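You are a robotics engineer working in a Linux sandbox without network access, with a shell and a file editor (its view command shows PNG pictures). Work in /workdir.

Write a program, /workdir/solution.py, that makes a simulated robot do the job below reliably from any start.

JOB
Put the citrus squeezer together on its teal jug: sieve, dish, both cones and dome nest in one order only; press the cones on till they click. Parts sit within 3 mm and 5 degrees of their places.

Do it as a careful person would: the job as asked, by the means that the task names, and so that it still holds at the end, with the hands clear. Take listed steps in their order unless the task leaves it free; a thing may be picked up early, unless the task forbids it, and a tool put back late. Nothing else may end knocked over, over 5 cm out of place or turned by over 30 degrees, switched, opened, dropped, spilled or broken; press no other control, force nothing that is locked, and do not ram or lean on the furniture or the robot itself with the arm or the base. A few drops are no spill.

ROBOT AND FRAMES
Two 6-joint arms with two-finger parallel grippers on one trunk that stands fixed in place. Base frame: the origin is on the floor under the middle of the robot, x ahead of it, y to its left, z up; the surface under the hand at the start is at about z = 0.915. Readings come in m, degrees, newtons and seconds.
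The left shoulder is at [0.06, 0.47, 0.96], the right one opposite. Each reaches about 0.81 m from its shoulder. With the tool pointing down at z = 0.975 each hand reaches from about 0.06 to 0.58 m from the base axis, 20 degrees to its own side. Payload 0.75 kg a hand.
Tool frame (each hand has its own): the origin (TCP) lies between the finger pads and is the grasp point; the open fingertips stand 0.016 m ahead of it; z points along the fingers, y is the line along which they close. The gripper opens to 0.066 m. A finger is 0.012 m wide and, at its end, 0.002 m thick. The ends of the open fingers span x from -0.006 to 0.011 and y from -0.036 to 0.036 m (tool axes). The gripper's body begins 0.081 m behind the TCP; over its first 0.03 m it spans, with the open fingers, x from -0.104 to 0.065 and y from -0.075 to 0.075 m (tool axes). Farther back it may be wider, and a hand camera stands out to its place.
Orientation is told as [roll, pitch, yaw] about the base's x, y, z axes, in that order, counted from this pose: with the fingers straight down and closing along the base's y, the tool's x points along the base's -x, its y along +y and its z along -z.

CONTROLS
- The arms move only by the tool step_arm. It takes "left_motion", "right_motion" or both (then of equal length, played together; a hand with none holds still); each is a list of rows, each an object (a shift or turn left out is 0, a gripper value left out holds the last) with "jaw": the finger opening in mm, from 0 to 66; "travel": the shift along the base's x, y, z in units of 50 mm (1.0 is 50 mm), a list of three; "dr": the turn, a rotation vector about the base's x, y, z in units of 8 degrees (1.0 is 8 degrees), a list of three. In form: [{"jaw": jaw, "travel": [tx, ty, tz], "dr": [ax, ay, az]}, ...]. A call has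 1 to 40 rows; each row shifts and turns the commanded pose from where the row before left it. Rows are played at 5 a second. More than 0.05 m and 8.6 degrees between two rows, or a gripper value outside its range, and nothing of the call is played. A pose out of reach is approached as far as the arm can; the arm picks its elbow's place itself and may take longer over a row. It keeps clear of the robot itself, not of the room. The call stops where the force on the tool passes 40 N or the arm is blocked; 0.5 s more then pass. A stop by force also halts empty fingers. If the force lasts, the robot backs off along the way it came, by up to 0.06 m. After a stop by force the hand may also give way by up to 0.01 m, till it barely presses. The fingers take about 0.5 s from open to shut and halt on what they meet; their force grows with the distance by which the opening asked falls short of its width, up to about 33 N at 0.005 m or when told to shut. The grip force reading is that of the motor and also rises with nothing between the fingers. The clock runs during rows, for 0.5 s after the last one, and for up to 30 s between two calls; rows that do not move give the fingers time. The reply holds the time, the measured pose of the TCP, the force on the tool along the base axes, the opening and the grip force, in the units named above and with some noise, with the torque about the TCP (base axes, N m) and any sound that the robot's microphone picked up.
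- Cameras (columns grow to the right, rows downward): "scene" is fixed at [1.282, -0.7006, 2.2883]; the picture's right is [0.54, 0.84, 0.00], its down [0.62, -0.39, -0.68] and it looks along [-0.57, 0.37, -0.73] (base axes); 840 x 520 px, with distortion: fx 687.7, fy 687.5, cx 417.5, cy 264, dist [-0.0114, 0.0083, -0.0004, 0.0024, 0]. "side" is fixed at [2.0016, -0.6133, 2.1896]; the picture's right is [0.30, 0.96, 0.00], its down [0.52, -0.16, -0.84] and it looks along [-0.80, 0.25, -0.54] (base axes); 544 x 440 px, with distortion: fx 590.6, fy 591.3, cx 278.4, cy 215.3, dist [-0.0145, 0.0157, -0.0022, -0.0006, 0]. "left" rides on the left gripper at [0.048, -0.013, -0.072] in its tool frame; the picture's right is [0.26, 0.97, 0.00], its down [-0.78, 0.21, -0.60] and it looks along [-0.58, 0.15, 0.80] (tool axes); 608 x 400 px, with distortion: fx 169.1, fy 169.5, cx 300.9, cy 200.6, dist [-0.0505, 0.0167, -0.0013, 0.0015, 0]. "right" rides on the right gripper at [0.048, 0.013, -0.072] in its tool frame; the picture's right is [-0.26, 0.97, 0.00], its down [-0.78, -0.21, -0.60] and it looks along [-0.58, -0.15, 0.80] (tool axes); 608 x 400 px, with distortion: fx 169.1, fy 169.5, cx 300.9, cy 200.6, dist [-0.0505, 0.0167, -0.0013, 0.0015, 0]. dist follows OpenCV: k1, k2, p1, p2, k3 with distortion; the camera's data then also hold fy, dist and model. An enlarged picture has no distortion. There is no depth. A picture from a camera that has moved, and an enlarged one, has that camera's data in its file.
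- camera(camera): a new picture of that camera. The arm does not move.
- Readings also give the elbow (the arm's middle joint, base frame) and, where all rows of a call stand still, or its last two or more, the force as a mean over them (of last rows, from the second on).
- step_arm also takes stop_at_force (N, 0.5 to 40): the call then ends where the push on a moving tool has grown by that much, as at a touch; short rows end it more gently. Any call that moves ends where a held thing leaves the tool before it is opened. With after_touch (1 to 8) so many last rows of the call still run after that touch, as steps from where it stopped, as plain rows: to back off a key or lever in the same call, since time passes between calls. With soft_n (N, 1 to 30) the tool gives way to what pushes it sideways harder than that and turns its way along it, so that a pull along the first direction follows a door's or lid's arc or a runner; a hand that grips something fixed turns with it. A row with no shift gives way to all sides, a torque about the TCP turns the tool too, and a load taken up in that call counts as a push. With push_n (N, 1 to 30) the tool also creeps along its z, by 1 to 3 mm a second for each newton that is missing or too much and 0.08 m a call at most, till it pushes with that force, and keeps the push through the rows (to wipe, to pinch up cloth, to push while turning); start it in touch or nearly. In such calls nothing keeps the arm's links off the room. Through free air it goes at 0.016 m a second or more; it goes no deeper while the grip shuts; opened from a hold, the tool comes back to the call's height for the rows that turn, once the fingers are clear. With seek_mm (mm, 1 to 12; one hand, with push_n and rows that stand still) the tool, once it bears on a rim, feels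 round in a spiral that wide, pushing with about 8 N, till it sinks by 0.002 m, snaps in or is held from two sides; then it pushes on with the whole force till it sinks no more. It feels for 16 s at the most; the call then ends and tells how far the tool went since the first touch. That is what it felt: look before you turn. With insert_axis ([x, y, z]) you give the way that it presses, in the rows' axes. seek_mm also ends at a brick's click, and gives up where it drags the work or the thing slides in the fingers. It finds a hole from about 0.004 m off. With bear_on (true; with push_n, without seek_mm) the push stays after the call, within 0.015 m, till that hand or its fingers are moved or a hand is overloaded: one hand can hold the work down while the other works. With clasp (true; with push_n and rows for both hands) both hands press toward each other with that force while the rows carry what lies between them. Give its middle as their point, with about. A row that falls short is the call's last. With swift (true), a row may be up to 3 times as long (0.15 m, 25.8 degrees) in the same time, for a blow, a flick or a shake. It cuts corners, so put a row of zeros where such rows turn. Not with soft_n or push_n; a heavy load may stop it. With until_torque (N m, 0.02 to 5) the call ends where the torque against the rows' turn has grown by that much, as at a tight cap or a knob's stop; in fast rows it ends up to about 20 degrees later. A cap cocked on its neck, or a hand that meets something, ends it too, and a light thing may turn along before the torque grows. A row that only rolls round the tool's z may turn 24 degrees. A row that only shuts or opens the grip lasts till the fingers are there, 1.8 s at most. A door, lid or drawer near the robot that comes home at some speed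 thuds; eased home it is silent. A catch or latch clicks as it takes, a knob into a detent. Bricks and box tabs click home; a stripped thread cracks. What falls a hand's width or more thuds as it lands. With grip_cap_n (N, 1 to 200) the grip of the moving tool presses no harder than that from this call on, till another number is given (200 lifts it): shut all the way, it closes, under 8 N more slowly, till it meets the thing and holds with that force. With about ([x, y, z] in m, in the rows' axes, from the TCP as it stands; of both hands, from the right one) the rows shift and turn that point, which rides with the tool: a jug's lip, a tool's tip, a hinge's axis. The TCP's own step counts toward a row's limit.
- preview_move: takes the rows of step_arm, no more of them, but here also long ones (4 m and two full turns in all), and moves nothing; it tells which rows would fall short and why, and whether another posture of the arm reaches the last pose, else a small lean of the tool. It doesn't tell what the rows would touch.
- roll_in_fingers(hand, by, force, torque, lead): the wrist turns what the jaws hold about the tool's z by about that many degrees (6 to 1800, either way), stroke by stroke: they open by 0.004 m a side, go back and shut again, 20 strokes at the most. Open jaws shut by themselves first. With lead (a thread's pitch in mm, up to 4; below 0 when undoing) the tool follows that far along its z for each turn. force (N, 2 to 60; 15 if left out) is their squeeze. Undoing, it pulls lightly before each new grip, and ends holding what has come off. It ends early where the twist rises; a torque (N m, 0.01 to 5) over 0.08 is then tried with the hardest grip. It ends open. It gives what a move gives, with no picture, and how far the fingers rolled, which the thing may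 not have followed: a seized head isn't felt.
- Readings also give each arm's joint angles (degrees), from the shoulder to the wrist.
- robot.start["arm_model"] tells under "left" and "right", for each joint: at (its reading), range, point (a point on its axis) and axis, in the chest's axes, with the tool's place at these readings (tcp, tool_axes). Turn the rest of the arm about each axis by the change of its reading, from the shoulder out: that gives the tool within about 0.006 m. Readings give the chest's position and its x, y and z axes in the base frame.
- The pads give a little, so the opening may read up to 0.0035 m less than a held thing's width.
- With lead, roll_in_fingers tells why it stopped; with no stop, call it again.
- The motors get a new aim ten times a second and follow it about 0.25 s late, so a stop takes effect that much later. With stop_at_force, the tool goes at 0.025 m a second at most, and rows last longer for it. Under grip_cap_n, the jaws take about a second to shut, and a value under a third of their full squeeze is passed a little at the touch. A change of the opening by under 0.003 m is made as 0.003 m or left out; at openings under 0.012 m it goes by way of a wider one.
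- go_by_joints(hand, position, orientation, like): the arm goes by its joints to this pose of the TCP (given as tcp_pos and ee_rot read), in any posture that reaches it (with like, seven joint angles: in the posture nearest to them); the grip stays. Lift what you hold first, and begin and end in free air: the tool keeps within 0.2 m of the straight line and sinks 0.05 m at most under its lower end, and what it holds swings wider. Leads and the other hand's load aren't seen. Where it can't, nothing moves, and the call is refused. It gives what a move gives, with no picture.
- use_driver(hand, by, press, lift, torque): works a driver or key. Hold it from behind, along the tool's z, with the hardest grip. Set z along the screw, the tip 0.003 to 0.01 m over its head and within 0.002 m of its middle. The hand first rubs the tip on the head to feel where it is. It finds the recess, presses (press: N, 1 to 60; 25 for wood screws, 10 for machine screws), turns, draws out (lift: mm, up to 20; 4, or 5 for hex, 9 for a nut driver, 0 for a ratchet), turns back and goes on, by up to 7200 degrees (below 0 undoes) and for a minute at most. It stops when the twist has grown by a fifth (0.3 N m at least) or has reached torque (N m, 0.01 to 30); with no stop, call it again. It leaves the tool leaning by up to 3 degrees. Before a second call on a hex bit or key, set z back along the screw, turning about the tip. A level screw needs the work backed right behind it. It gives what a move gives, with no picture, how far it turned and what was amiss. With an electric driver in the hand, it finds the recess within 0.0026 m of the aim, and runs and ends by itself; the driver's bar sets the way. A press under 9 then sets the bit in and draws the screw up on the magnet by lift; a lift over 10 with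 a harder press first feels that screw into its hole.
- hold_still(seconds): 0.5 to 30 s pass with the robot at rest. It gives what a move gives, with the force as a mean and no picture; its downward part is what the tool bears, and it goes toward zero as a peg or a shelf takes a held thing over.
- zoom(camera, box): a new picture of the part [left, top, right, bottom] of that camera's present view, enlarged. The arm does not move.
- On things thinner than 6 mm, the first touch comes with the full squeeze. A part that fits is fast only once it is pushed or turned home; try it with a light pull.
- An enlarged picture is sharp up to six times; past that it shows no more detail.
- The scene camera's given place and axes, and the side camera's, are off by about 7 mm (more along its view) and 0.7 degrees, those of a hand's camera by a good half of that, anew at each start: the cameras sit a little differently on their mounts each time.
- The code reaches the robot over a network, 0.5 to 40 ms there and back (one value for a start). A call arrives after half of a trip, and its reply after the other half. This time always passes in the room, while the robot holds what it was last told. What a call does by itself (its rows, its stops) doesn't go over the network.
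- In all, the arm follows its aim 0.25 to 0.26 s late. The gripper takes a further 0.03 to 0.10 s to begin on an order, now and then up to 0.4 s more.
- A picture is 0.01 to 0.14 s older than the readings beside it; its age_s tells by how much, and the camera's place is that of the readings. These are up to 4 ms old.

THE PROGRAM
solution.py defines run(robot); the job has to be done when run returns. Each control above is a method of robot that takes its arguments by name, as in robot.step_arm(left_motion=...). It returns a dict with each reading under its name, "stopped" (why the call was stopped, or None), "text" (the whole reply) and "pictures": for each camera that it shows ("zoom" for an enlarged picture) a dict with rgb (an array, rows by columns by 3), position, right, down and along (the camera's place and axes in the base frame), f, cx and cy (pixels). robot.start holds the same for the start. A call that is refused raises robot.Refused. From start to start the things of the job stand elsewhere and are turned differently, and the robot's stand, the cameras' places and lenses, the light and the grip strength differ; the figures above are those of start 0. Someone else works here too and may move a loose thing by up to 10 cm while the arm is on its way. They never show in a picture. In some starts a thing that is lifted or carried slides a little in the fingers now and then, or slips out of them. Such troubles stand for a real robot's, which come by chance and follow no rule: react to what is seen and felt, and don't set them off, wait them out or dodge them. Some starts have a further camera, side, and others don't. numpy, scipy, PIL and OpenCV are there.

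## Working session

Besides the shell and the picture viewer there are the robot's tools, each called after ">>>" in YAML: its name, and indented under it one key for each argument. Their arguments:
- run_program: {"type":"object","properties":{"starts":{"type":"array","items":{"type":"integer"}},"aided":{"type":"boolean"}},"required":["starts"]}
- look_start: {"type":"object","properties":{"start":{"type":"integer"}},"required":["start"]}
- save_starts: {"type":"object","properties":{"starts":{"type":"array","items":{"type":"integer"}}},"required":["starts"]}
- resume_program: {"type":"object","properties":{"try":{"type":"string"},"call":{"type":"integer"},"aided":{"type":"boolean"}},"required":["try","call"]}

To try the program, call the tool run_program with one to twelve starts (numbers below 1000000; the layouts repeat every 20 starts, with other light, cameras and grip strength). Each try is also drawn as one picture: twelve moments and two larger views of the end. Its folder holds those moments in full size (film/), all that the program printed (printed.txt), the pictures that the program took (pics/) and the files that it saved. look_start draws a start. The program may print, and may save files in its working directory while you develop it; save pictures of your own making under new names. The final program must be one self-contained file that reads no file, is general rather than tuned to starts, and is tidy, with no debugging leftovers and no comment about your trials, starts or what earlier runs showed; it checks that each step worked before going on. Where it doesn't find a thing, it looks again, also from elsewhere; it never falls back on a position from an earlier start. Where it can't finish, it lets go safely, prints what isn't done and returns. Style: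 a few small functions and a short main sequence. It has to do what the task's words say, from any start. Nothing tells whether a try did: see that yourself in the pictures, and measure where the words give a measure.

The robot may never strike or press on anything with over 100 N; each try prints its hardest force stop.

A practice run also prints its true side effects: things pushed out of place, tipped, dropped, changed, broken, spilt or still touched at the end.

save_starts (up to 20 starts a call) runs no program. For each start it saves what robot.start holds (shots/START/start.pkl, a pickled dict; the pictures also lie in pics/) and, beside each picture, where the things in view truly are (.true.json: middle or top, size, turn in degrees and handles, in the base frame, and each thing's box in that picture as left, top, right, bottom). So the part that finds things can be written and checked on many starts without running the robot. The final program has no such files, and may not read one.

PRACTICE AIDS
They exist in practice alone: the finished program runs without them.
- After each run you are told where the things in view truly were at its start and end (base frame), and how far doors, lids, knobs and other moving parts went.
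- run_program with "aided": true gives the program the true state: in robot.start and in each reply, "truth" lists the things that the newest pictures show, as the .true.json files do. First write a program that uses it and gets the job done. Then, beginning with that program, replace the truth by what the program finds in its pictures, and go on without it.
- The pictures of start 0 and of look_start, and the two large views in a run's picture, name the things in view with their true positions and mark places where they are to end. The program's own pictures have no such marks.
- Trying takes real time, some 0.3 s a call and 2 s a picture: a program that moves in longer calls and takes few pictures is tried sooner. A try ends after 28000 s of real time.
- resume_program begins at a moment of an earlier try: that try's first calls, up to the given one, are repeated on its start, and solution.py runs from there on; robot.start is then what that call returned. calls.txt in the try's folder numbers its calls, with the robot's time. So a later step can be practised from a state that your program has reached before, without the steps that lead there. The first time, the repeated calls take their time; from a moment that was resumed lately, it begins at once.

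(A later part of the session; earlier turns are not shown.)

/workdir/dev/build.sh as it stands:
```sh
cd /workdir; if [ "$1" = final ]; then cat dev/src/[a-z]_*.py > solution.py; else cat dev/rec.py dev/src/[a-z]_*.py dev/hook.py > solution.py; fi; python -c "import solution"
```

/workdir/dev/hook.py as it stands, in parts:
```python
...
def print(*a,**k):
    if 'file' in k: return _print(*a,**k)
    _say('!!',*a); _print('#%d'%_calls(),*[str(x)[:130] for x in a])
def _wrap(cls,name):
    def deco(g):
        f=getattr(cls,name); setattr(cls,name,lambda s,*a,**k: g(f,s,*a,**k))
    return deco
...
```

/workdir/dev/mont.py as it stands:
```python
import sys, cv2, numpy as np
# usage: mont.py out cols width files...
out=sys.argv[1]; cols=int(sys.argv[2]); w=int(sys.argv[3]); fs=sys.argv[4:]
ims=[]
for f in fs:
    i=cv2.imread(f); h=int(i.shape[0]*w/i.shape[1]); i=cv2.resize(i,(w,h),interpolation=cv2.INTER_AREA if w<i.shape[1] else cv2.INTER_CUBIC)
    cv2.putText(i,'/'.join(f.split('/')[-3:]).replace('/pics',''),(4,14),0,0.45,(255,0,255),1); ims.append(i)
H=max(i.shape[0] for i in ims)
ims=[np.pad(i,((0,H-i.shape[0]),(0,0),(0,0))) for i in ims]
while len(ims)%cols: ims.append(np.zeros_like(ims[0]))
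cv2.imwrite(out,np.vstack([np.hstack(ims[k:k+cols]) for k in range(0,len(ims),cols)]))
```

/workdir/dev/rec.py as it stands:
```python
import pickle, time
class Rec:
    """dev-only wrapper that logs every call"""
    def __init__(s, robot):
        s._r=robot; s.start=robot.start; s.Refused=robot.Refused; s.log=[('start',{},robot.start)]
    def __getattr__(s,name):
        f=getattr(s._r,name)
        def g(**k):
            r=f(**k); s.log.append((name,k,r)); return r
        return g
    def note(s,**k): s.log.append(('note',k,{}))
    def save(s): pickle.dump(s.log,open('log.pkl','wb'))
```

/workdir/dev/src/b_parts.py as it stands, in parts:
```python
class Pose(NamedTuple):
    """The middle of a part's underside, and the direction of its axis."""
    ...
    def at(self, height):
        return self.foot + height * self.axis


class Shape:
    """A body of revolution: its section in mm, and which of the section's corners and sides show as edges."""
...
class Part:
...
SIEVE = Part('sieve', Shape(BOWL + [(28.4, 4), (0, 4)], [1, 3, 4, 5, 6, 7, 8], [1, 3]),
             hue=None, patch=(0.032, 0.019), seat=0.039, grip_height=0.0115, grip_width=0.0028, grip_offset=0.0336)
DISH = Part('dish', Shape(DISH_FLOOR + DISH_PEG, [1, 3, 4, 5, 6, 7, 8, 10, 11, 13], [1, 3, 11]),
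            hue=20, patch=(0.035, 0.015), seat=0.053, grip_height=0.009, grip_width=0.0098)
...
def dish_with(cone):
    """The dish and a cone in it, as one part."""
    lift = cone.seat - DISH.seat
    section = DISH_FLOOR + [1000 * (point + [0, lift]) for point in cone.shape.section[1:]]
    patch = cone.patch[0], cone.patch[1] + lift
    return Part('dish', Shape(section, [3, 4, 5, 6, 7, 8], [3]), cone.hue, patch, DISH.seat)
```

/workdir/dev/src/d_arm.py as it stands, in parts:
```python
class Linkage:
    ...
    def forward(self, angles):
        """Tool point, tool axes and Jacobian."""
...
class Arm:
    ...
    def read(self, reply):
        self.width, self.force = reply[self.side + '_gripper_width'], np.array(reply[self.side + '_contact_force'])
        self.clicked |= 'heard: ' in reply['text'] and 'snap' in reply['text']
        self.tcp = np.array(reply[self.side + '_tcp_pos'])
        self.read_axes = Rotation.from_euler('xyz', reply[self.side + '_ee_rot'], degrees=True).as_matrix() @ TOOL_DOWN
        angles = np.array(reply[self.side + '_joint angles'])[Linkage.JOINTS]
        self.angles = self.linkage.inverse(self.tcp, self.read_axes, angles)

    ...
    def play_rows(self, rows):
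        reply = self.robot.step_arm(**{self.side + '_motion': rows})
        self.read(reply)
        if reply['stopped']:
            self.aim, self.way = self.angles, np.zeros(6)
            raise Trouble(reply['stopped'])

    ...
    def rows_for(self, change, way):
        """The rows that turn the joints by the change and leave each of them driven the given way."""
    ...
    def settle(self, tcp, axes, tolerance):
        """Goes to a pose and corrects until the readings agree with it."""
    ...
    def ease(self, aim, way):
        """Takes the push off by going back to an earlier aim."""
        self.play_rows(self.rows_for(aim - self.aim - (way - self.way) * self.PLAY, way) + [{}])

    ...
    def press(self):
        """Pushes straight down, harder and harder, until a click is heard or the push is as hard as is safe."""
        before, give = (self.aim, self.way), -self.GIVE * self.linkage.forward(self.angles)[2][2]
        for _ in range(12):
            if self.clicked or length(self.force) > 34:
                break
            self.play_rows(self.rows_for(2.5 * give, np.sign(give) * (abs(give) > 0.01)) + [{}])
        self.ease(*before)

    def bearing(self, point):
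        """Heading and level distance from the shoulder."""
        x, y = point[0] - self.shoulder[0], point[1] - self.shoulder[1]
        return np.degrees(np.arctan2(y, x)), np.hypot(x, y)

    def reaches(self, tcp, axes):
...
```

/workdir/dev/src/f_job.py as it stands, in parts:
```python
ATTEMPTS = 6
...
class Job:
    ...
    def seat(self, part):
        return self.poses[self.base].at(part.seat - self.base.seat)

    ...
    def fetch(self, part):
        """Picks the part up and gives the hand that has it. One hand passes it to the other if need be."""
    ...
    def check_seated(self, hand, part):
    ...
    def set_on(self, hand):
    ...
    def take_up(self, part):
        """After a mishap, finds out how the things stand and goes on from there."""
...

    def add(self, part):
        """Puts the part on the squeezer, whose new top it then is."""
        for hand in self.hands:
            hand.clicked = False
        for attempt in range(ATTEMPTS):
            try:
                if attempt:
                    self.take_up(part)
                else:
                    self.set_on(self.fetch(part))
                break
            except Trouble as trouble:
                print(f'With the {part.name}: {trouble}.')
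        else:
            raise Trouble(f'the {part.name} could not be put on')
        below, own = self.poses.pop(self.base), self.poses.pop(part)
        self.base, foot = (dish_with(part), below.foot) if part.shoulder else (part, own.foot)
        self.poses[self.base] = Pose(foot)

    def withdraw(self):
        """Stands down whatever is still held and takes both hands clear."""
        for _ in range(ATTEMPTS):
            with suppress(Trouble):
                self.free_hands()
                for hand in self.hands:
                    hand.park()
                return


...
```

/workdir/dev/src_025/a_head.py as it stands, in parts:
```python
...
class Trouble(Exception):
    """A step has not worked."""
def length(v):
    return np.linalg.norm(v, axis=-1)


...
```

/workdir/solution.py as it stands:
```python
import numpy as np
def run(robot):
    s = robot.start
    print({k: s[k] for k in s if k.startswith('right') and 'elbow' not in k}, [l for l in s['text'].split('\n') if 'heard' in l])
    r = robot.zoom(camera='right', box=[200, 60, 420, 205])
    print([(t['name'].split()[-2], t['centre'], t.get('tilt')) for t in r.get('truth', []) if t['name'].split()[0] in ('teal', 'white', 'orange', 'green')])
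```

```bash
cd /workdir && sh dev/build.sh final && cat > dev/presses.py <<'EOF'
import pickle,glob,sys,numpy as np
np.set_printoptions(precision=1,suppress=True,linewidth=220)
for run in sorted(sum((glob.glob('runs/'+p) for p in sys.argv[1:]),[])):
    log=[l for l in pickle.load(open(run+'/log.pkl','rb')) if l[0]=='step_arm']
    for i,(n,k,r) in enumerate(log):
        if 'snap' not in r['text']: continue
        h='left' if 'left_motion' in k else 'right'
        j=i
        while not any(x.get('jaw')==0 for x in log[j][1].get(h+'_motion',[])): j-=1
        e=i
        while not any(x.get('jaw',0)>0 for x in log[e][1].get(h+'_motion',[])): e+=1
        P=np.array([l[2][h+'_tcp_pos'] for l in log[j:e+1]])*1000; P-=P[0]
        F=np.array([l[2][h+'_contact_force'] for l in log[j:e+1]])
        print(run[5:],h[0],'w%.0f'%(1000*r[h+'_gripper_width']),'z',P[:,2],'Fz',F[:,2].round().astype(int),'xy',P[i-j,:2],P[-2,:2],P[-1,:2])
EOF
python dev/presses.py '025_*' '028_*' '021_*'
```

```text
021_start17 r w23 z [ 0.  -0.4 -0.8 -0.9 -1.  -2.   2.7  3.3] Fz [-4 10  8  7 14 20 -2  0] xy [0.3 0.7] [0.6 0.1] [1.2 0.3]
021_start17 l w39 z [ 0.  -1.1 -1.3 -1.4 -1.5 -1.6 -2.6 -2.8 -2.2 -1.8] Fz [ 0 11 14 15 19 13 14 28  0 -6] xy [ 0.7 -0.8] [ 0.2 -0.8] [ 0.1 -0.9]
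021_start44 r w27 z [ 0.  -0.4 -0.5 -0.6 -0.7 -0.9 -1.7 -1.2 -1.2] Fz [ 0  4 10 11 15 18 23  6  3] xy [ 0.3 -0.2] [0.6 0.3] [1.2 0.4]
021_start44 r w40 z [ 0.  -0.3 -0.4 -0.7 -0.8 -0.8 -0.9 -1.6 -1.1 -1.1] Fz [ 1  8  9 13 17 14 21 23  1  0] xy [ 0.3 -0.1] [-0.6 -0.3] [-1.3  0.4]
021_start45 r w27 z [ 0.  -0.6 -0.6 -0.6 -0.8 -0.8 -1.  -2.1 -1.6 -1.2] Fz [ 0  5  8 14 14 17 18 22  0 -3] xy [ 0.9 -0.3] [ 1.  -0.1] [ 1.5 -0.3]
021_start45 r w39 z [ 0.   0.  -0.4 -0.6 -0.9 -1.  -1.1 -1.4 -0.5 -0.8] Fz [ 0  4  8 10 10 17 20 20 -1 -5] xy [ 0.1 -0.4] [-1.   1.5] [-2.   1.2]
021_start47 l w27 z [ 0.  -0.5 -0.6 -0.7 -0.8 -0.9 -1.  -1.8 -1.3 -1.1] Fz [-1  6 10 12 13 16 19 20  0 -4] xy [0.  0.6] [0.1 0.4] [0.7 0.4]
021_start47 l w37 z [ 0.  -0.4 -0.8 -0.8 -0.9 -0.9 -1.  -2.1 -1.4 -0.8] Fz [ 0  9 11 12 16 16 20 26 -5 -5] xy [0.1 0.2] [-0.1  0.2] [-1.7 -1.1]
021_start48 r w27 z [ 0.  -0.5 -0.6 -0.7 -0.7 -1.7  5.   5.3] Fz [ 1 14 10 14 16 19 -6  0] xy [-0.7 -0.3] [ 1.9 -2.1] [ 2.1 -2.2]
021_start48 r w40 z [ 0.  -0.1 -0.2 -0.4 -0.4 -0.8 -1.6 -1.  -2.3] Fz [ 7 10 13 18 13 14 22  4  3] xy [ 0.2 -0.1] [ 0.2 -0.3] [-0.4 -1.3]
021_start49 l w26 z [ 0.  -0.2 -0.2 -0.4 -0.5 -0.7 -1.8 -1.4 -1.6] Fz [ 4  7 12 11 13 18 20 -2 -3] xy [0.4 0.8] [-0.9  1.5] [-1.6  1.6]
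021_start49 l w40 z [ 0.  -2.5 -2.7 -2.7 -2.9 -2.9 -3.  -4.1 -2.5 -2.5] Fz [-1 13 14 15 14 12 17 23 -2  3] xy [-0.1  0.3] [-0.5  0.1] [-0.8 -0.1]
021_start50 r w26 z [ 0.  -0.3 -0.4 -0.5 -0.4 -0.5 -1.3 -1.  -0.8] Fz [ 3  7  9 12 15 14 17  0  3] xy [0.1 0.2] [0.2 0. ] [0.6 0.4]
021_start50 r w39 z [ 0.  -0.8 -1.  -1.  -1.1 -1.2 -1.3 -2.3 -1.   1.3] Fz [ 1  8  9 13 13 16 19 22 -8 -5] xy [0.1 0.1] [ 1.2 -1.3] [ 1.2 -0.9]
021_start51 r w27 z [ 0.  -0.5 -0.6 -0.6 -0.6 -0.7 -1.  -1.8  0.8  1.3] Fz [ 0  9  8 13 12 16 15 21  0 -1] xy [-0.1  0. ] [ 0.7 -0.5] [ 1.2 -0.2]
021_start51 r w38 z [ 0.   0.  -0.1 -0.1 -0.1 -0.2 -0.2 -0.3 -0.9 -0.7 -0.4] Fz [-1 10 11 13 13 18 14 18 21 -2 -3] xy [0.4 0.1] [0.1 0.4] [ 0.9 -0.1]
021_start52 r w27 z [ 0.  -0.6 -0.7 -0.8 -0.8 -0.9 -1.8 -1.2  1.9] Fz [-1 10  6  8 12  9 12  0 -6] xy [ 0.2 -0.2] [-0.1  0. ] [0.  0.7]
021_start52 l w39 z [ 0.  -0.7 -0.8 -0.9 -1.  -1.  -1.1 -1.8 -1.4 -1.1] Fz [-1  8 10 11 14 17 22 25 -1 -3] xy [0.2 0.1] [0.1 0. ] [ 0.1 -0.3]
021_start53 r w27 z [ 0.   0.  -0.1 -0.2 -0.3 -0.2 -1.2 -0.8 -1.5] Fz [ 7  1 10  7 11 12 20  2  3] xy [-0.2 -0.1] [-0.4 -0.3] [-0.5 -0.4]
021_start53 l w40 z [ 0.  -0.4 -0.4 -0.4 -0.6 -0.8 -1.6 -0.3 -0.3] Fz [ 6  6 14 19 15 22 22 -1  4] xy [0.3 0.8] [-0.9  1.6] [-0.1  2. ]
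021_start54 l w27 z [ 0.  -0.6 -0.7 -0.7 -0.8 -0.8 -1.8 -1.6 -1.5] Fz [ 1  7 12 14 14 17 18  0 -4] xy [0.4 0.1] [ 0.2 -0.1] [-0.1  0. ]
021_start54 l w39 z [ 0.  -0.9 -1.  -1.1 -1.2 -1.2 -1.5 -2.1 -1.   0.3] Fz [-1 10 13 15 12 18 17 22 -1 -6] xy [ 0.1 -0.2] [ 0.3 -0.1] [ 0.4 -1.2]
021_start55 r w25 z [ 0.  -0.4 -0.5 -0.7 -0.8 -0.9 -2.  -1.6 -1.6] Fz [ 3  9 11 11 14 16 19  1  1] xy [-0.2 -0.4] [-0.4 -0.4] [-0.1 -1.4]
021_start55 r w40 z [ 0.  -0.3 -0.6 -0.7 -0.8 -0.8 -1.3 -1.1 -0.9] Fz [ 3 14 16 14 17 17 23  8 -2] xy [0.  0.3] [0.1 0.6] [0.  0.7]
025_start57 r w24 z [ 0.  -1.2 -1.2 -1.5 -1.7 -2.9  0.1  0.6] Fz [-1  5  6 16 15 20 -1 -3] xy [0.2 0. ] [ 0.9 -1.2] [ 0.3 -0.4]
025_start57 l w40 z [ 0.  -1.  -1.1 -1.2 -1.2 -1.4 -1.7 -2.5 -1.7 -1.7] Fz [ 0  5  7 11 11 18 21 19 -2  0] xy [0.3 0.4] [-0.6  0.4] [-0.6  0.5]
025_start58 r w26 z [ 0.  -0.6 -0.7 -0.8 -0.9 -1.1 -2.2 -0.9 -0.3] Fz [-1 12  9 14  9 10 17  1 -1] xy [-0.3 -0.3] [-0.7  0.6] [0.2 0.4]
025_start58 l w39 z [ 0.  -0.3 -0.4 -0.6 -0.7 -1.7 -1.6 -1.9] Fz [-1  0  3 13 16 24  2  2] xy [ 0.4 -0.2] [ 0.1 -0.2] [0.5 1.3]
025_start59 r w27 z [ 0.  -1.  -1.1 -1.2 -1.3 -1.3 -1.4 -2.1 -1.4  0.1] Fz [ 0  4  8 13 14 20 16 22 -1 -5] xy [0.3 0.5] [0.  0.2] [0.8 0.1]
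025_start59 l w40 z [ 0.  -1.2 -1.1 -1.2 -1.3 -1.3 -1.3 -2.2  0.4  0.4] Fz [ 1 15  3  8 18 19 13 22  0  0] xy [0.3 0.2] [0.1 0.1] [-0.1  0. ]
025_start60 l w27 z [ 0.  -0.2 -0.4 -0.6 -0.9 -1.  -2.1  2.   2.3] Fz [ 0  2  5 13 17 16 16 -6 -3] xy [-0.4  1.1] [1.1 0.2] [ 1.1 -0.2]
025_start60 l w40 z [ 0.  -0.1 -0.2 -0.3 -0.5 -0.6 -1.9 -0.6 -0.5] Fz [ 5  6 11 15 15 16 17  0  1] xy [-0.5  0.2] [-0.4 -1.4] [-0.3 -1.5]
025_start61 r w28 z [ 0.  -0.4 -0.4 -0.5 -0.6 -0.7 -1.4 -1.  -1. ] Fz [ 6 13  6  6  7 16 22  4  3] xy [-0.3 -0.5] [-0.2 -0.6] [-0.3 -0.6]
025_start61 l w38 z [ 0.  -0.6 -0.7 -1.  -1.1 -1.1 -2.   2.   1.9] Fz [ 0  8  8 18 19 10 13  5  4] xy [-0.1  0.3] [0.8 0.2] [ 0.5 -0.1]
025_start62 r w26 z [ 0.  -0.5 -0.4 -0.5 -0.7 -1.6 -1.4 -1.4] Fz [ 0 12 10 15 21 15  0  1] xy [0.7 0.3] [-0.1 -0.2] [-0.3 -0.2]
025_start62 r w38 z [ 0.   0.1  0.   0.  -0.1 -0.2 -1.1 -0.5 -0.1] Fz [ 0  4  6 11 18 21 22 -1  2] xy [0.5 0.1] [-0.2 -0.2] [-0.2 -0.2]
025_start63 r w28 z [ 0.  -2.5 -2.6 -2.7 -2.9 -3.  -3.6 -2.  -0.7] Fz [ 0  6  6 11 12 16 23  0 -6] xy [ 0.1 -0.3] [1.  0.6] [1.2 0.7]
025_start63 r w39 z [ 0.  -0.6 -0.6 -0.7 -0.8 -0.9 -1.4 -2.3 -1.5 -0.7] Fz [ 0  4 10 14 16 18 18 25  0 -2] xy [ 0.5 -0.3] [ 0.1 -0.2] [0.9 0.5]
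025_start64 r w27 z [ 0.  -0.3 -0.4 -0.6 -0.8 -1.6 -1.3 -1.1] Fz [ 1  5  9 16 14 13 -1  3] xy [ 0.5 -0.4] [ 0.3 -0.2] [0.  0.6]
025_start64 r w40 z [ 0.  -0.6 -0.7 -0.8 -0.9 -1.  -1.1 -1.9  0.6  0.8] Fz [ 1  7 10 16 14 13 14 21  0 -1] xy [ 0.8 -0.4] [ 2.6 -0.4] [ 2.8 -0.3]
025_start65 r w27 z [ 0.  -0.9 -1.1 -1.1 -1.2 -2.4 -1.2 -1. ] Fz [ 1  7  6 12 15 12  0 -6] xy [-0.4 -0.5] [-0.5 -0.3] [ 0.7 -0.4]
025_start65 r w39 z [ 0.  -0.2 -0.3 -0.5 -0.6 -0.7 -0.8 -2.  -1.4 -1. ] Fz [ 0  7 13 13 16 15 20 21  0 -1] xy [ 0.3 -0.3] [0.  0.4] [0.1 0.7]
025_start66 r w25 z [ 0.  -0.3 -0.8 -1.  -1.1 -2.  -0.9 -1.5] Fz [ 3 11 14 12 14 18  4  4] xy [-0.5 -0.3] [-0.1 -0.6] [-0.7  0.1]
025_start66 r w39 z [ 0.  -0.3 -0.4 -0.8 -1.  -1.1 -1.3 -0.7 -0.2] Fz [ 0  6 10 11 16 16 20  1 -4] xy [-0.4  0. ] [0.  0.4] [0.1 0.6]
025_start67 l w27 z [ 0.  -0.8 -0.9 -1.  -1.  -1.1 -1.2 -2.2  0.8  1.4] Fz [ 0  5  6 11  9 13 15 22  0 -6] xy [0.6 0.4] [1.1 0.9] [1.1 0.8]
025_start67 l w40 z [ 0.  -0.8 -1.  -1.  -1.1 -1.3 -1.5 -2.2  0.2  2.6] Fz [ 0  7 12 12 15 14 22 20 -8 -5] xy [ 0.1 -0.1] [-0.5 -0.6] [-1.2 -1.3]
025_start68 r w27 z [ 0.  -1.6 -1.7 -1.8 -2.  -2.8 -0.1  0.2] Fz [ 0  8  1 13 15 12  0 -2] xy [ 0.7 -0.3] [ 1.  -0.7] [ 1.2 -0.8]
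025_start68 r w39 z [ 0.  -0.7 -0.7 -0.9 -1.1 -1.1 -1.3 -2.3 -1.6 -1.7] Fz [ 0 10  8 15 14 18 18 23 -2 -1] xy [0.4 0.1] [0.4 0.1] [ 0.3 -0.3]
028_start119 r w27 z [ 0.  -0.3 -0.4 -0.5 -0.7 -0.8 -1.6  3.6  4.6] Fz [ 0  7  5 15 14 19 22 -7 -5] xy [0.2 0.2] [1.2 1.6] [1.4 1.2]
028_start119 l w40 z [ 0.  -0.2 -0.3 -0.4 -0.5 -0.4 -0.5 -1.3 -1.3 -1.5] Fz [ 2  7 15 10 21 16 13 14  5 -6] xy [-0.3  0.4] [-0.3  0.2] [-0.4  0.5]
```

```bash
cd /workdir && python - <<'EOF'
import pickle,glob,numpy as np
np.set_printoptions(precision=1,suppress=True,linewidth=220)
out={}
for run in sorted(glob.glob('runs/02[0158]_*')):
    try: log=pickle.load(open(run+'/log.pkl','rb'))
    except Exception as e: continue
    last=None
    for i,(n,k,r) in enumerate(log):
        if n=='note' and k.get('kind')=='fit': last=k
        if n=='step_arm':
            h='left' if 'left_motion' in k else 'right'
            if any(x.get('jaw')==0 for x in k[h+'_motion']) and last and last['args'][3] is None and last['args'][0]==0.002 and last['name'] in('lemon cone','lime cone','sieve','dome') and last['pose'][0][2]<0.95:
                d=(last['pose'][0]-last['prior'][0])*1000
                out.setdefault(last['name'],[]).append(np.r_[np.linalg.norm(d[:2]),last['match']]); last=None
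for k,v in out.items():
    v=np.array(v); print(k,len(v),'shift pct',np.percentile(v[:,0],[50,90,100]),'match min',v[:,1].min().round(2))
EOF
P=runs/027_start113/pics; python - <<'EOF'
import glob
L=[l.split() for l in open('/workdir/runs/027_start113/calls.txt')]
z=[(int(l[0]),float(l[1])) for l in L if l[3]=='zoom']
F=sorted(glob.glob('/workdir/runs/027_start113/pics/*zoom.png'))
print([(f.split('/')[-1][:3],c,t) for f,(c,t) in zip(F,z)][-48:])
EOF
```

```text
sieve 40 shift pct [0.3 0.7 1.2] match min 0.63
lime cone 39 shift pct [0.7 2.1 4.1] match min 0.49
lemon cone 46 shift pct [0.8 1.9 2.9] match min 0.61
dome 38 shift pct [0.3 0.7 1. ] match min 0.52
[('346', 312, 290.5), ('347', 313, 290.6), ('348', 314, 290.8), ('350', 316, 292.7), ('353', 319, 295.8), ('355', 321, 297.3), ('363', 328, 310.7), ('364', 329, 310.9), ('365', 330, 311.2), ('367', 332, 313.9), ('368', 333, 314.0), ('369', 334, 314.2), ('370', 335, 314.4), ('371', 336, 314.7), ('372', 337, 315.0), ('376', 340, 323.1), ('377', 341, 323.2), ('378', 342, 323.4), ('379', 343, 323.5), ('380', 344, 323.9), ('381', 345, 324.1), ('383', 347, 326.7), ('384', 348, 326.9), ('385', 349, 327.0), ('386', 350, 327.2), ('387', 351, 327.4), ('388', 352, 327.6), ('389', 353, 327.8), ('391', 355, 328.8), ('392', 356, 328.9), ('393', 357, 329.1), ('394', 358, 329.3), ('395', 359, 329.5), ('398', 362, 332.1), ('401', 365, 335.1), ('408', 371, 339.2), ('414', 377, 343.2), ('419', 382, 347.0), ('422', 385, 350.0), ('423', 386, 350.1), ('424', 387, 350.3), ('426', 389, 352.1), ('428', 391, 354.5), ('431', 393, 355.9), ('433', 395, 357.1), ('439', 401, 361.4), ('441', 403, 362.6), ('444', 406, 365.6)]
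```

```bash
cd /workdir && P=runs/027_start113/pics; ls $P | grep png | sed -n '/^32[0-9]/,/^346/p' | tr '\n' ' '; sed -n 316,329p runs/027_start113/calls.txt | tr '\n' ';'; python dev/mont.py /tmp/m.png 4 400 $P/{346,348,350,353,355,363,364,367}_zoom.png
```

```text
323_zoom.png 324_zoom.png 327_zoom.png 329_zoom.png 331_zoom.png 336_zoom.png 342_zoom.png 346_zoom.png 316 292.7 s zoom;317 295.0 s step_arm;318 295.8 s step_arm;319 295.8 s zoom;320 297.3 s step_arm;321 297.3 s zoom;322 298.6 s step_arm;323 299.4 s step_arm;324 301.0 s step_arm;325 302.4 s step_arm;326 307.5 s step_arm;327 310.7 s step_arm;328 310.7 s zoom;329 310.9 s zoom;
```

View /tmp/m.png

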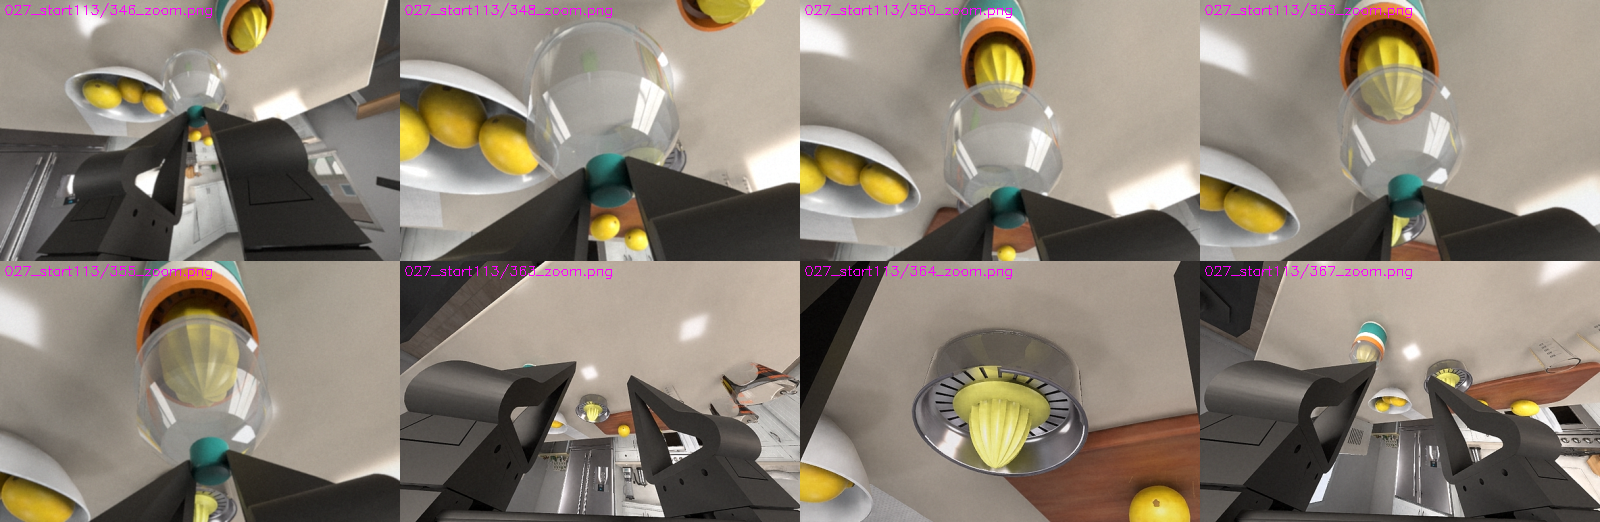

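```bash
cd /workdir && python - <<'EOF'
def sub(path, old, new):
    s = open(path).read()
    assert s.count(old) == 1, (path, old, s.count(old))
    open(path, 'w').write(s.replace(old, new))
sub('dev/src/d_arm.py', '''        """Pushes straight down, harder and harder, until a click is heard or the push is as hard as is safe."""
        before, give = (self.aim, self.way), -self.GIVE * self.linkage.forward(self.angles)[2][2]
        for _ in range(12):
            if self.clicked or length(self.force) > 34:
                break
            self.play_rows(self.rows_for(2.5 * give, np.sign(give) * (abs(give) > 0.01)) + [{}])
        self.ease(*before)
''', '''        """Pushes straight down, harder and harder, until a click is heard or the push is as hard as is safe.

        It ends still bearing lightly, so as not to lift what has clicked together.
        """
        give = -self.GIVE * self.linkage.forward(self.angles)[2][2]
        way = np.sign(give) * (abs(give) > 0.01)
        lightly = self.aim + (way - self.way) * self.PLAY
        for _ in range(12):
            if self.clicked or length(self.force) > 34:
                break
            self.play_rows(self.rows_for(2.5 * give, way) + [{}])
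        self.ease(lightly, way)
''')
sub('dev/src/b_parts.py', '''    """The dish and a cone in it, as one part."""
''', '''    """The dish and a cone that has clicked into it, as one part."""
''')
sub('dev/src/b_parts.py', '''    patch = cone.patch[0], cone.patch[1] + lift
    return Part('dish', Shape(section, [3, 4, 5, 6, 7, 8], [3]), cone.hue, patch, DISH.seat)
''', '''    return Part('dish', Shape(section, [3, 4, 5, 6, 7, 8], [3]),
                hue=cone.hue, patch=(cone.patch[0], cone.patch[1] + lift), seat=DISH.seat,
                grip_height=lift + 0.7 * cone.shoulder, grip_width=0.96 * cone.grip_width)
''')
f='dev/src/f_job.py'
s=open(f).read()
a=s.index('    def add(self, part):'); b=s.index('    def withdraw(self):')
s=s[:a]+'''    def persist(self, part, step):
        """Takes a step that is to leave the part in its place, and makes good what goes wrong."""
        for hand in self.hands:
            hand.clicked = False
        for attempt in range(ATTEMPTS):
            try:
                return self.take_up(part) if attempt else step()
            except Trouble as trouble:
                print(f'With the {part.name}: {trouble}.')
        raise Trouble(f'the {part.name} could not be put on')

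    def join(self, cone):
        """From now on takes the cone and the dish for one part, which stands on the sieve. Gives that part."""
        joined, dish = dish_with(cone), self.poses.pop(self.base)
        del self.poses[cone]
        self.base = SIEVE
        self.poses.update({joined: dish, SIEVE: Pose(dish.at(SIEVE.seat - DISH.seat), dish.axis)})
        return joined

    def add(self, part):
        """Puts the part on the squeezer, whose new top it then is."""
        self.persist(part, lambda: self.set_on(self.fetch(part)))
        if part.shoulder:
            presser, part = next(hand for hand in self.hands if hand.clicked), self.join(part)
            self.persist(part, lambda: self.check_seated(presser, part))
        del self.poses[self.base]
        self.base, self.poses[part] = part, Pose(self.poses[part].foot)

'''+s[b:]
open(f,'w').write(s)
EOF
grep -h "seated" runs/025_*/fits.txt | cut -c1-110 | head -40; grep -h -A0 "picked" runs/025_start6[0-3]/fits.txt | cut -c1-40 | tr '\n' ';'
```

```text
#65   seated sieve [-0.7 -0.4  0.8] [0.3 0.1] true [-1.   0.  -0.5] [0, 0]
#117   seated dish [-0.3  0.1  0.4] [0.5 0. ] true [0.  0.  0.5] [0, 0]
#326   seated dome [-0.3  1.1 -0.4] [-0.1 -0.1] true [-1.   1.  -0.5] [0, 0]
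#65   seated sieve [ 0.  -0.2  0.5] [-0.7  0.2] true [ 0.   0.  -0.5] [0, 0]
#128   seated dish [-0.2 -0.1  0.5] [-0.   0.4] true [0.  0.  0.5] [0, 0]
#317   seated dome [-0.7  0.6 -0.2] [-0.4 -0.1] true [-1.   1.  -0.5] [0, 0]
#81   seated sieve [-0.2  0.1  0.6] [-0.4 -0.6] true [ 0.   1.  -0.5] [0, 0]
#136   seated dish [-0.8  0.2  1.4] [0.9 0.4] true [-1.   0.   0.5] [0, 0]
#359   seated dome [ 0.2  0.7 -0.1] [-0.7 -0.6] true [-1.   0.  -0.5] [0, 0]
#125   seated sieve [-0.8  0.4  1.4] [ 0.2 -1. ] true [ 0.   1.  -0.5] [0, 0]
#230   seated dish [-0.   0.2  1. ] [-1.   0.2] true [0.  0.  0.5] [0, 0]
#411   seated dome [-0.1  0.1  0.1] [-0.  -0.6] true [ 0.   0.  -0.5] [0, 0]
#84   seated sieve [-0.6 -0.5  1.3] [0.  0.9] true [ 0.  -1.  -0.5] [0, 0]
#132   seated dish [-0.8 -0.2  0.9] [ 0.6 -0.1] true [0.  0.  0.5] [0, 0]
#367   seated dome [ 0.  -0.5 -0.2] [-0.1 -0.1] true [ 0.   0.  -0.5] [0, 0]
#82   seated sieve [-0.2 -0.2  1.2] [ 0.4 -0.6] true [ 0.   1.  -0.5] [0, 0]
#140   seated dish [-0.3 -0.1  0.5] [0.1 0.8] true [ 0.  -1.   0.5] [0, 0]
#344   seated dome [-0.3 -0.1  0.7] [ 0.5 -0.5] true [-1.   0.  -0.5] [0, 0]
#88   seated sieve [-0.1 -0.1  1. ] [-0.7 -0.2] true [ 0.   0.  -0.5] [0, 0]
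#140   seated dish [-0.8  0.3  0. ] [ 1.1 -0.4] true [-1.   1.   0.5] [0, 0]
#365   seated dome [-0.6  0.5  0.1] [-0.4 -0.2] true [-1.   1.  -0.5] [0, 0]
#79   seated sieve [ 0.1 -0.1  0.8] [-1.  -0.3] true [ 1.   0.  -0.5] [0, 0]
#186   seated dish [-0.9 -0.4  1.4] [1.  0.4] true [-1.   0.   0.5] [0, 0]
#425   seated dome [ 0.2  0.  -0.1] [-0.3  0. ] true [ 0.   0.  -0.5] [0, 0]
#90   seated sieve [0.4 0.2 1.4] [ 0.2 -0.4] true [ 0.   1.  -0.5] [0, 0]
#197   seated dish [-0.3 -0.1  1.1] [-0.3 -0.5] true [0.  0.  0.5] [0, 0]
#479   seated dome [0.2 0.8 0. ] [-0.5 -0.2] true [ 0.   0.  -0.5] [0, 0]
#69   seated sieve [-0.2  0.1  0.7] [-0.4 -0.3] true [ 0.   0.  -0.5] [0, 0]
#166   seated dish [ 0.4 -0.1  0.9] [-0.1 -0.2] true [0.  0.  0.5] [0, 0]
#397   seated dome [-0.7  0.5 -0.1] [-0.2 -0.1] true [-1.   0.  -0.5] [0, 0]
#94   seated sieve [ 0.4  0.1 -0.7] [ 0.3 -0.4] true [ 0.   1.  -0.5] [0, 0]
#139   seated dish [-0.2 -0.3  0.8] [-0.4  0.4] true [ 1.  -1.   0.5] [0, 0]
#395   seated dome [ 0.1 -0.5  0.1] [-0.4  0.9] true [ 0.   0.  -0.5] [0, 0]
#76   seated sieve [-0.6 -0.4  1.2] [0.3 0.4] true [ 0.   0.  -0.5] [0, 0]
#180   seated dish [-0.6  0.2  1.6] [-0.1 -1.3] true [0.  0.  0.5] [0, 0]
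#381   seated dome [-0.5  0.   0.2] [ 0.  -0.3] true [-1.   0.  -0.5] [0, 0]
#42  picked 0.0019 [  9.3 -33.8  28.2] [;--;#100  picked 0.0048 [11.1 29.1 34.4] [19;--;#153  picked 0.01 [ 7.1 -0.3 26.1] [24.8;--;#203  picked 0.0085 [ 5.6  0.2 25. ] [19;--;#256  picked 0.0285 [ 4.6  0.3 21.2] [20;--;#323  picked 0.0444 [ 4.9  0.1 20.7] [21;--;#384  picked 0.0163 [21.9  0.3 64.4] [21;--;#48  picked 0.0022 [ 11.  -33.4  27.6] [;--;#103  picked 0.0086 [ 6.7 -0.2 24.6] [25;--;#155  picked 0.0286 [ 5.1 -0.1 21.4] [27;--;#251  picked 0.0442 [ 7.9  0.  19.9] [40;--;#327  picked 0.0163 [32.8 -0.  59.9] [35;--;#53  picked 0.0021 [ 9.  33.4 25.9] [20.;--;#107  picked 0.0084 [ 9.7 -0.4 26.1] [35;--;#160  picked 0.0287 [ 5.8 -0.5 21.2] [30;--;#226  picked 0.0448 [ 5.8 -0.3 21. ] [29;--;#289  picked 0.0161 [21.4 -0.6 64.7] [20;--;#59  picked 0.0022 [  9.3 -33.9  26.7] [;--;#110  picked 0.0084 [10.2  0.2 25.1] [40;--;#174  picked 0.0289 [ 4.6  0.1 21.8] [14;--;#275  picked 0.0435 [ 5.1  0.3 20.8] [20;--;#340  picked 0.0162 [24.7 -0.3 62.3] [25;
```

```bash
cd /workdir && cat > dev/faultC.py <<'EOF'

_cocked=set()
@_wrap(Hand,'press_home')
def _(f,h,cone,seat):
    f(h,cone,seat)
    rng=np.random.default_rng(int(abs(seat[0])*1e4)+len(cone.name))
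    if cone.name not in _cocked:
        _cocked.add(cone.name); a=rng.uniform(0,6.3); p=h.tcp.copy()
        h.settle(p+0.0095*UP,h.axes,0.001); h.settle(p+0.0095*UP+0.003*np.array([np.cos(a),np.sin(a),0]),h.axes,0.001)
        print('FAULT cocked',cone.name)
EOF
sh dev/build.sh && cat dev/faultC.py >> solution.py && python -c "import solution"
```

```text
(no output)
```

>>> run_program:
  starts: [119,101,103,107,112,116]
  aided: true

```text
start 119: the program ran to its end; ended at 412 s after 440 calls; force stops 0; side effects: none; picture: runs/030_start119/film.png
truly, at the start (base frame, m): teal squeezer jug middle [0.409, -0.028, 0.938], turned 122.0 degrees; white pulp sieve middle [0.435, -0.166, 0.925], turned -94.0 degrees; orange pip dish middle [0.51, 0.052, 0.929], turned 86.0 degrees; clear dome middle [0.304, -0.028, 0.946], turned -78.0 degrees; green lime cone middle [0.495, -0.288, 0.932], turned -16.0 degrees; yellow lemon cone middle [0.419, 0.14, 0.94], turned 71.0 degrees; measuring cup middle [0.661, 0.578, 0.958], turned 68.0 degrees; shot glass middle [0.66, 0.371, 0.953], turned -70.0 degrees; lemon middle [0.671, -0.12, 0.98], turned -48.0 degrees
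truly, at the end (base frame, m): teal squeezer jug middle [0.409, -0.026, 0.938], turned 121.0 degrees; white pulp sieve middle [0.409, -0.026, 0.964], turned -95.0 degrees; orange pip dish middle [0.411, -0.023, 0.986], turned 76.0 degrees; clear dome middle [0.304, -0.027, 0.946], turned -78.0 degrees; green lime cone middle [0.409, -0.025, 0.995], turned 17.0 degrees; yellow lemon cone middle [0.359, -0.128, 0.94], turned 116.0 degrees; lemon flesh middle [0.633, -0.548, 0.958], slid to 0.0 (shut 0.0, open 0.02); lemon half middle [0.633, -0.548, 0.94], turned -90.0 degrees; measuring cup middle [0.661, 0.578, 0.958], turned 68.0 degrees; shot glass middle [0.66, 0.371, 0.953], turned -70.0 degrees; lemon plate middle [0.65, -0.595, 0.925], turned -90.0 degrees
truly, parts that move: lemon flesh slides from 0 (shut) to 20 (open) mm: 0 at the start, 0 to 0 on the way, 0 at the end
#226 FAULT cocked lime cone
#259 With the lemon cone: the jug is not where it was.
#324 With the lemon cone: the dish was not found.
#345 With the lemon cone: the lemon cone is not where it was.
#365 With the lemon cone: the lemon cone is not where it was.
#394 With the lemon cone: lost sight of the lemon cone.
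#437 With the lemon cone: lost sight of the lemon cone.
#437 Stopped: the lemon cone could not be put on. Not on the jug: lemon cone, dome

start 101: the program ran to its end; ended at 312 s after 364 calls; force stops 0; side effects: none; picture: runs/030_start101/film.png
truly, at the start (base frame, m): teal squeezer jug middle [0.491, -0.036, 0.938], turned -13.0 degrees; white pulp sieve middle [0.41, -0.318, 0.925], turned 63.0 degrees; orange pip dish middle [0.354, 0.038, 0.929], turned -120.0 degrees; clear dome middle [0.503, -0.151, 0.946], turned -1.0 degrees; green lime cone middle [0.412, -0.149, 0.932], turned 36.0 degrees; yellow lemon cone middle [0.41, 0.212, 0.94], turned 120.0 degrees; juicer reamer middle [0.667, 0.023, 0.978], turned -100.0 degrees; juicer bowl middle [0.666, 0.023, 0.938], turned -100.0 degrees; lemon middle [0.671, -0.17, 0.98], turned -48.0 degrees
truly, at the end (base frame, m): teal squeezer jug middle [0.493, -0.039, 0.938], turned -10.0 degrees; white pulp sieve middle [0.493, -0.038, 0.964], turned 98.0 degrees; orange pip dish middle [0.493, -0.037, 0.982], turned -138.0 degrees; clear dome middle [0.492, -0.036, 1.013], turned 9.0 degrees; green lime cone middle [0.493, -0.037, 0.991], turned 34.0 degrees; yellow lemon cone middle [0.493, -0.037, 0.999], turned 100.0 degrees; lemon flesh middle [0.633, -0.598, 0.958], slid to 0.0 (shut 0.0, open 0.02); lemon half middle [0.633, -0.598, 0.94], turned -90.0 degrees; measuring cup middle [0.661, 0.528, 0.958], turned 68.0 degrees
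truly, parts that move: lemon flesh slides from 0 (shut) to 20 (open) mm: 0 at the start, 0 to 0 on the way, 0 at the end
#44 slide sieve [-2.7  0.2 -3.8] 5 deg
#50 slide sieve [1.8 0.4 1.9] 6 deg
#202 FAULT cocked lime cone
#217 With the lemon cone: lost sight of the lemon cone.
#307 FAULT cocked lemon cone

start 103: the program ran to its end; ended at 294 s after 287 calls; force stops 0; side effects: none; picture: runs/030_start103/film.png
truly, at the start (base frame, m): teal squeezer jug middle [0.39, -0.21, 0.938], turned 22.0 degrees; white pulp sieve middle [0.36, -0.396, 0.925], turned 149.0 degrees; orange pip dish middle [0.532, 0.017, 0.929], turned 150.0 degrees; clear dome middle [0.381, -0.1, 0.946], turned 174.0 degrees; green lime cone middle [0.425, -0.018, 0.932], turned 1.0 degrees; yellow lemon cone middle [0.514, -0.169, 0.94], turned 113.0 degrees; measuring cup middle [0.661, 0.378, 0.958], turned 68.0 degrees; lemon middle [0.671, -0.32, 0.98], turned -48.0 degrees; juicer reamer middle [0.667, -0.127, 0.978], turned -100.0 degrees
truly, at the end (base frame, m): teal squeezer jug middle [0.39, -0.207, 0.938], turned 27.0 degrees; white pulp sieve middle [0.389, -0.206, 0.964], turned 173.0 degrees; orange pip dish middle [0.387, -0.207, 0.986], turned 131.0 degrees; clear dome middle [0.381, -0.1, 0.946], turned 174.0 degrees; green lime cone middle [0.388, -0.206, 0.995], turned 41.0 degrees; yellow lemon cone middle [0.514, -0.169, 0.94], turned 113.0 degrees; measuring cup middle [0.661, 0.378, 0.958], turned 68.0 degrees; lemon middle [0.695, -0.43, 0.978], turned -80.0 degrees; lemon middle [0.671, -0.32, 0.98], turned -48.0 degrees; lemon middle [0.678, -0.377, 0.955], turned -73.0 degrees; lemon bowl middle [0.682, -0.376, 0.957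], turned -77.0 degrees
#192 FAULT cocked lime cone
#195 With the dish: the dish does not sit right.
#215 With the dish: the dish is not where it was.
#233 With the dish: the dish is not where it was.
#251 With the dish: the dish is not where it was.
#268 With the dish: the dish is not where it was.
#286 With the dish: the dish is not where it was.
#286 Stopped: the dish could not be put on. Not on the jug: lime cone, lemon cone, dome

start 107: the program ran to its end; ended at 366 s after 432 calls; force stops 0; side effects: none; picture: runs/030_start107/film.png
truly, at the start (base frame, m): teal squeezer jug middle [0.358, 0.189, 0.938], turned 153.0 degrees; white pulp sieve middle [0.369, -0.078, 0.925], turned -18.0 degrees; orange pip dish middle [0.571, 0.224, 0.929], turned -65.0 degrees; clear dome middle [0.4, 0.054, 0.946], turned -28.0 degrees; green lime cone middle [0.487, 0.109, 0.932], turned 164.0 degrees; yellow lemon cone middle [0.482, -0.058, 0.94], turned 113.0 degrees; shot glass middle [0.71, 0.421, 0.953], turned -70.0 degrees; shot glass middle [0.715, 0.35, 0.953], turned -70.0 degrees; lemon flesh middle [0.683, -0.498, 0.958], slid to 0.0 (shut 0.0, open 0.02); lemon half middle [0.683, -0.498, 0.94], turned -90.0 degrees
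truly, at the end (base frame, m): teal squeezer jug middle [0.361, 0.187, 0.938], turned 151.0 degrees; white pulp sieve middle [0.361, 0.187, 0.964], turned -11.0 degrees; orange pip dish middle [0.362, 0.186, 0.986], turned -87.0 degrees; clear dome middle [0.4, 0.054, 0.946], turned -28.0 degrees; green lime cone middle [0.361, 0.187, 0.995], turned -143.0 degrees; yellow lemon cone middle [0.36, 0.188, 1.003], turned 76.0 degrees; lemon flesh middle [0.683, -0.498, 0.958], slid to 0.0 (shut 0.0, open 0.02); lemon half middle [0.683, -0.498, 0.94], turned -90.0 degrees
truly, parts that move: lemon flesh slides from 0 (shut) to 20 (open) mm: 0 at the start, 0 to 0 on the way, 0 at the end
#43 slide sieve [-2.5  2.3  0.2] 1 deg
#191 FAULT cocked lime cone
#194 With the dish: the dish does not sit right.
#378 FAULT cocked lemon cone
#381 With the dish: the dish does not sit right.
#393 With the dish: the dish is not where it was.
#402 With the dish: the dish is not where it was.
#412 With the dish: the dish is not where it was.
#422 With the dish: the dish is not where it was.
#431 With the dish: the dish is not where it was.
#431 Stopped: the dish could not be put on. Not on the jug: lemon cone, dome

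start 112: the program ran to its end; ended at 465 s after 519 calls; force stops 0; side effects: none; picture: runs/030_start112/film.png
truly, at the start (base frame, m): teal squeezer jug middle [0.332, 0.098, 0.938], turned 108.0 degrees; white pulp sieve middle [0.494, -0.152, 0.925], turned 83.0 degrees; orange pip dish middle [0.441, -0.003, 0.929], turned 52.0 degrees; clear dome middle [0.494, 0.211, 0.946], turned -100.0 degrees; green lime cone middle [0.415, -0.148, 0.932], turned -147.0 degrees; yellow lemon cone middle [0.424, 0.313, 0.94], turned 77.0 degrees; juicer reamer middle [0.667, 0.173, 0.978], turned -100.0 degrees; lemon middle [0.671, -0.02, 0.98], turned -48.0 degrees; juicer bowl middle [0.666, 0.173, 0.938], turned -100.0 degrees
truly, at the end (base frame, m): teal squeezer jug middle [0.333, 0.099, 0.938], turned 108.0 degrees; white pulp sieve middle [0.333, 0.099, 0.964], turned 80.0 degrees; orange pip dish middle [0.333, 0.097, 0.986], turned 75.0 degrees; clear dome middle [0.494, 0.211, 0.946], turned -100.0 degrees; green lime cone middle [0.333, 0.099, 0.995], turned -128.0 degrees; yellow lemon cone middle [0.332, 0.101, 1.003], turned 51.0 degrees; lemon flesh middle [0.633, -0.448, 0.958], slid to 0.0 (shut 0.0, open 0.02); lemon half middle [0.633, -0.448, 0.94], turned -90.0 degrees; shot glass middle [0.66, 0.471, 0.953], turned -70.0 degrees; shot glass middle [0.665, 0.4, 0.953], turned -70.0 degrees; lemon plate middle [0.65, -0.495, 0.925], turned -90.0 degrees
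truly, parts that move: lemon flesh slides from 0 (shut) to 20 (open) mm: 0 at the start, 0 to 0 on the way, 0 at the end
#31 With the sieve: lost sight of the sieve.
#173 slide lime cone [ 0.3  1.8 -2.6] 2 deg
#223 With the lime cone: stopped in row 1 (right hand): the held thing left the tool; the commanded pose is now the measured one.
#293 FAULT cocked lemon cone
#296 With the dish: the dish does not sit right.
#372 With the dish: the sieve was not found.
#409 With the dish: the dish is not where it was.
#445 With the dish: the dish is not where it was.
#481 With the dish: the dish is not where it was.
#518 With the dish: the dish is not where it was.
#518 Stopped: the dish could not be put on. Not on the jug: lemon cone, dome

start 116: the program ran to its end; ended at 407 s after 437 calls; force stops 0; side effects: none; picture: runs/030_start116/film.png
truly, at the start (base frame, m): teal squeezer jug middle [0.486, -0.028, 0.938], turned -178.0 degrees; white pulp sieve middle [0.489, -0.149, 0.925], turned 121.0 degrees; orange pip dish middle [0.407, 0.22, 0.929], turned -81.0 degrees; clear dome middle [0.333, -0.084, 0.946], turned 133.0 degrees; green lime cone middle [0.363, -0.183, 0.932], turned 99.0 degrees; yellow lemon cone middle [0.378, 0.096, 0.94], turned -161.0 degrees; lemon middle [0.671, -0.119, 0.98], turned -48.0 degrees; juicer reamer middle [0.667, 0.073, 0.978], turned -100.0 degrees; juicer bowl middle [0.666, 0.073, 0.938], turned -100.0 degrees
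truly, at the end (base frame, m): teal squeezer jug middle [0.485, -0.027, 0.938], turned -178.0 degrees; white pulp sieve middle [0.486, -0.028, 0.964], turned 128.0 degrees; orange pip dish middle [0.486, -0.028, 0.982], turned -94.0 degrees; clear dome middle [0.485, -0.028, 1.013], turned 125.0 degrees; green lime cone middle [0.486, -0.028, 0.991], turned 87.0 degrees; yellow lemon cone middle [0.486, -0.028, 0.999], turned -178.0 degrees; lemon flesh middle [0.633, -0.548, 0.958], slid to 0.0 (shut 0.0, open 0.02); lemon half middle [0.633, -0.548, 0.94], turned -90.0 degrees; measuring cup middle [0.661, 0.578, 0.958], turned 68.0 degrees; shot glass middle [0.66, 0.371, 0.953], turned -70.0 degrees; lemon plate middle [0.65, -0.595, 0.925], turned -90.0 degrees
truly, parts that move: lemon flesh slides from 0 (shut) to 20 (open) mm: 0 at the start, 0 to 0 on the way, 0 at the end
#28 With the sieve: lost sight of the sieve.
#68 slide sieve [-2.6 -2.5 -0.2] 3 deg
#218 FAULT cocked lime cone
#308 FAULT cocked lemon cone
#311 With the dish: the dish does not sit right.
```

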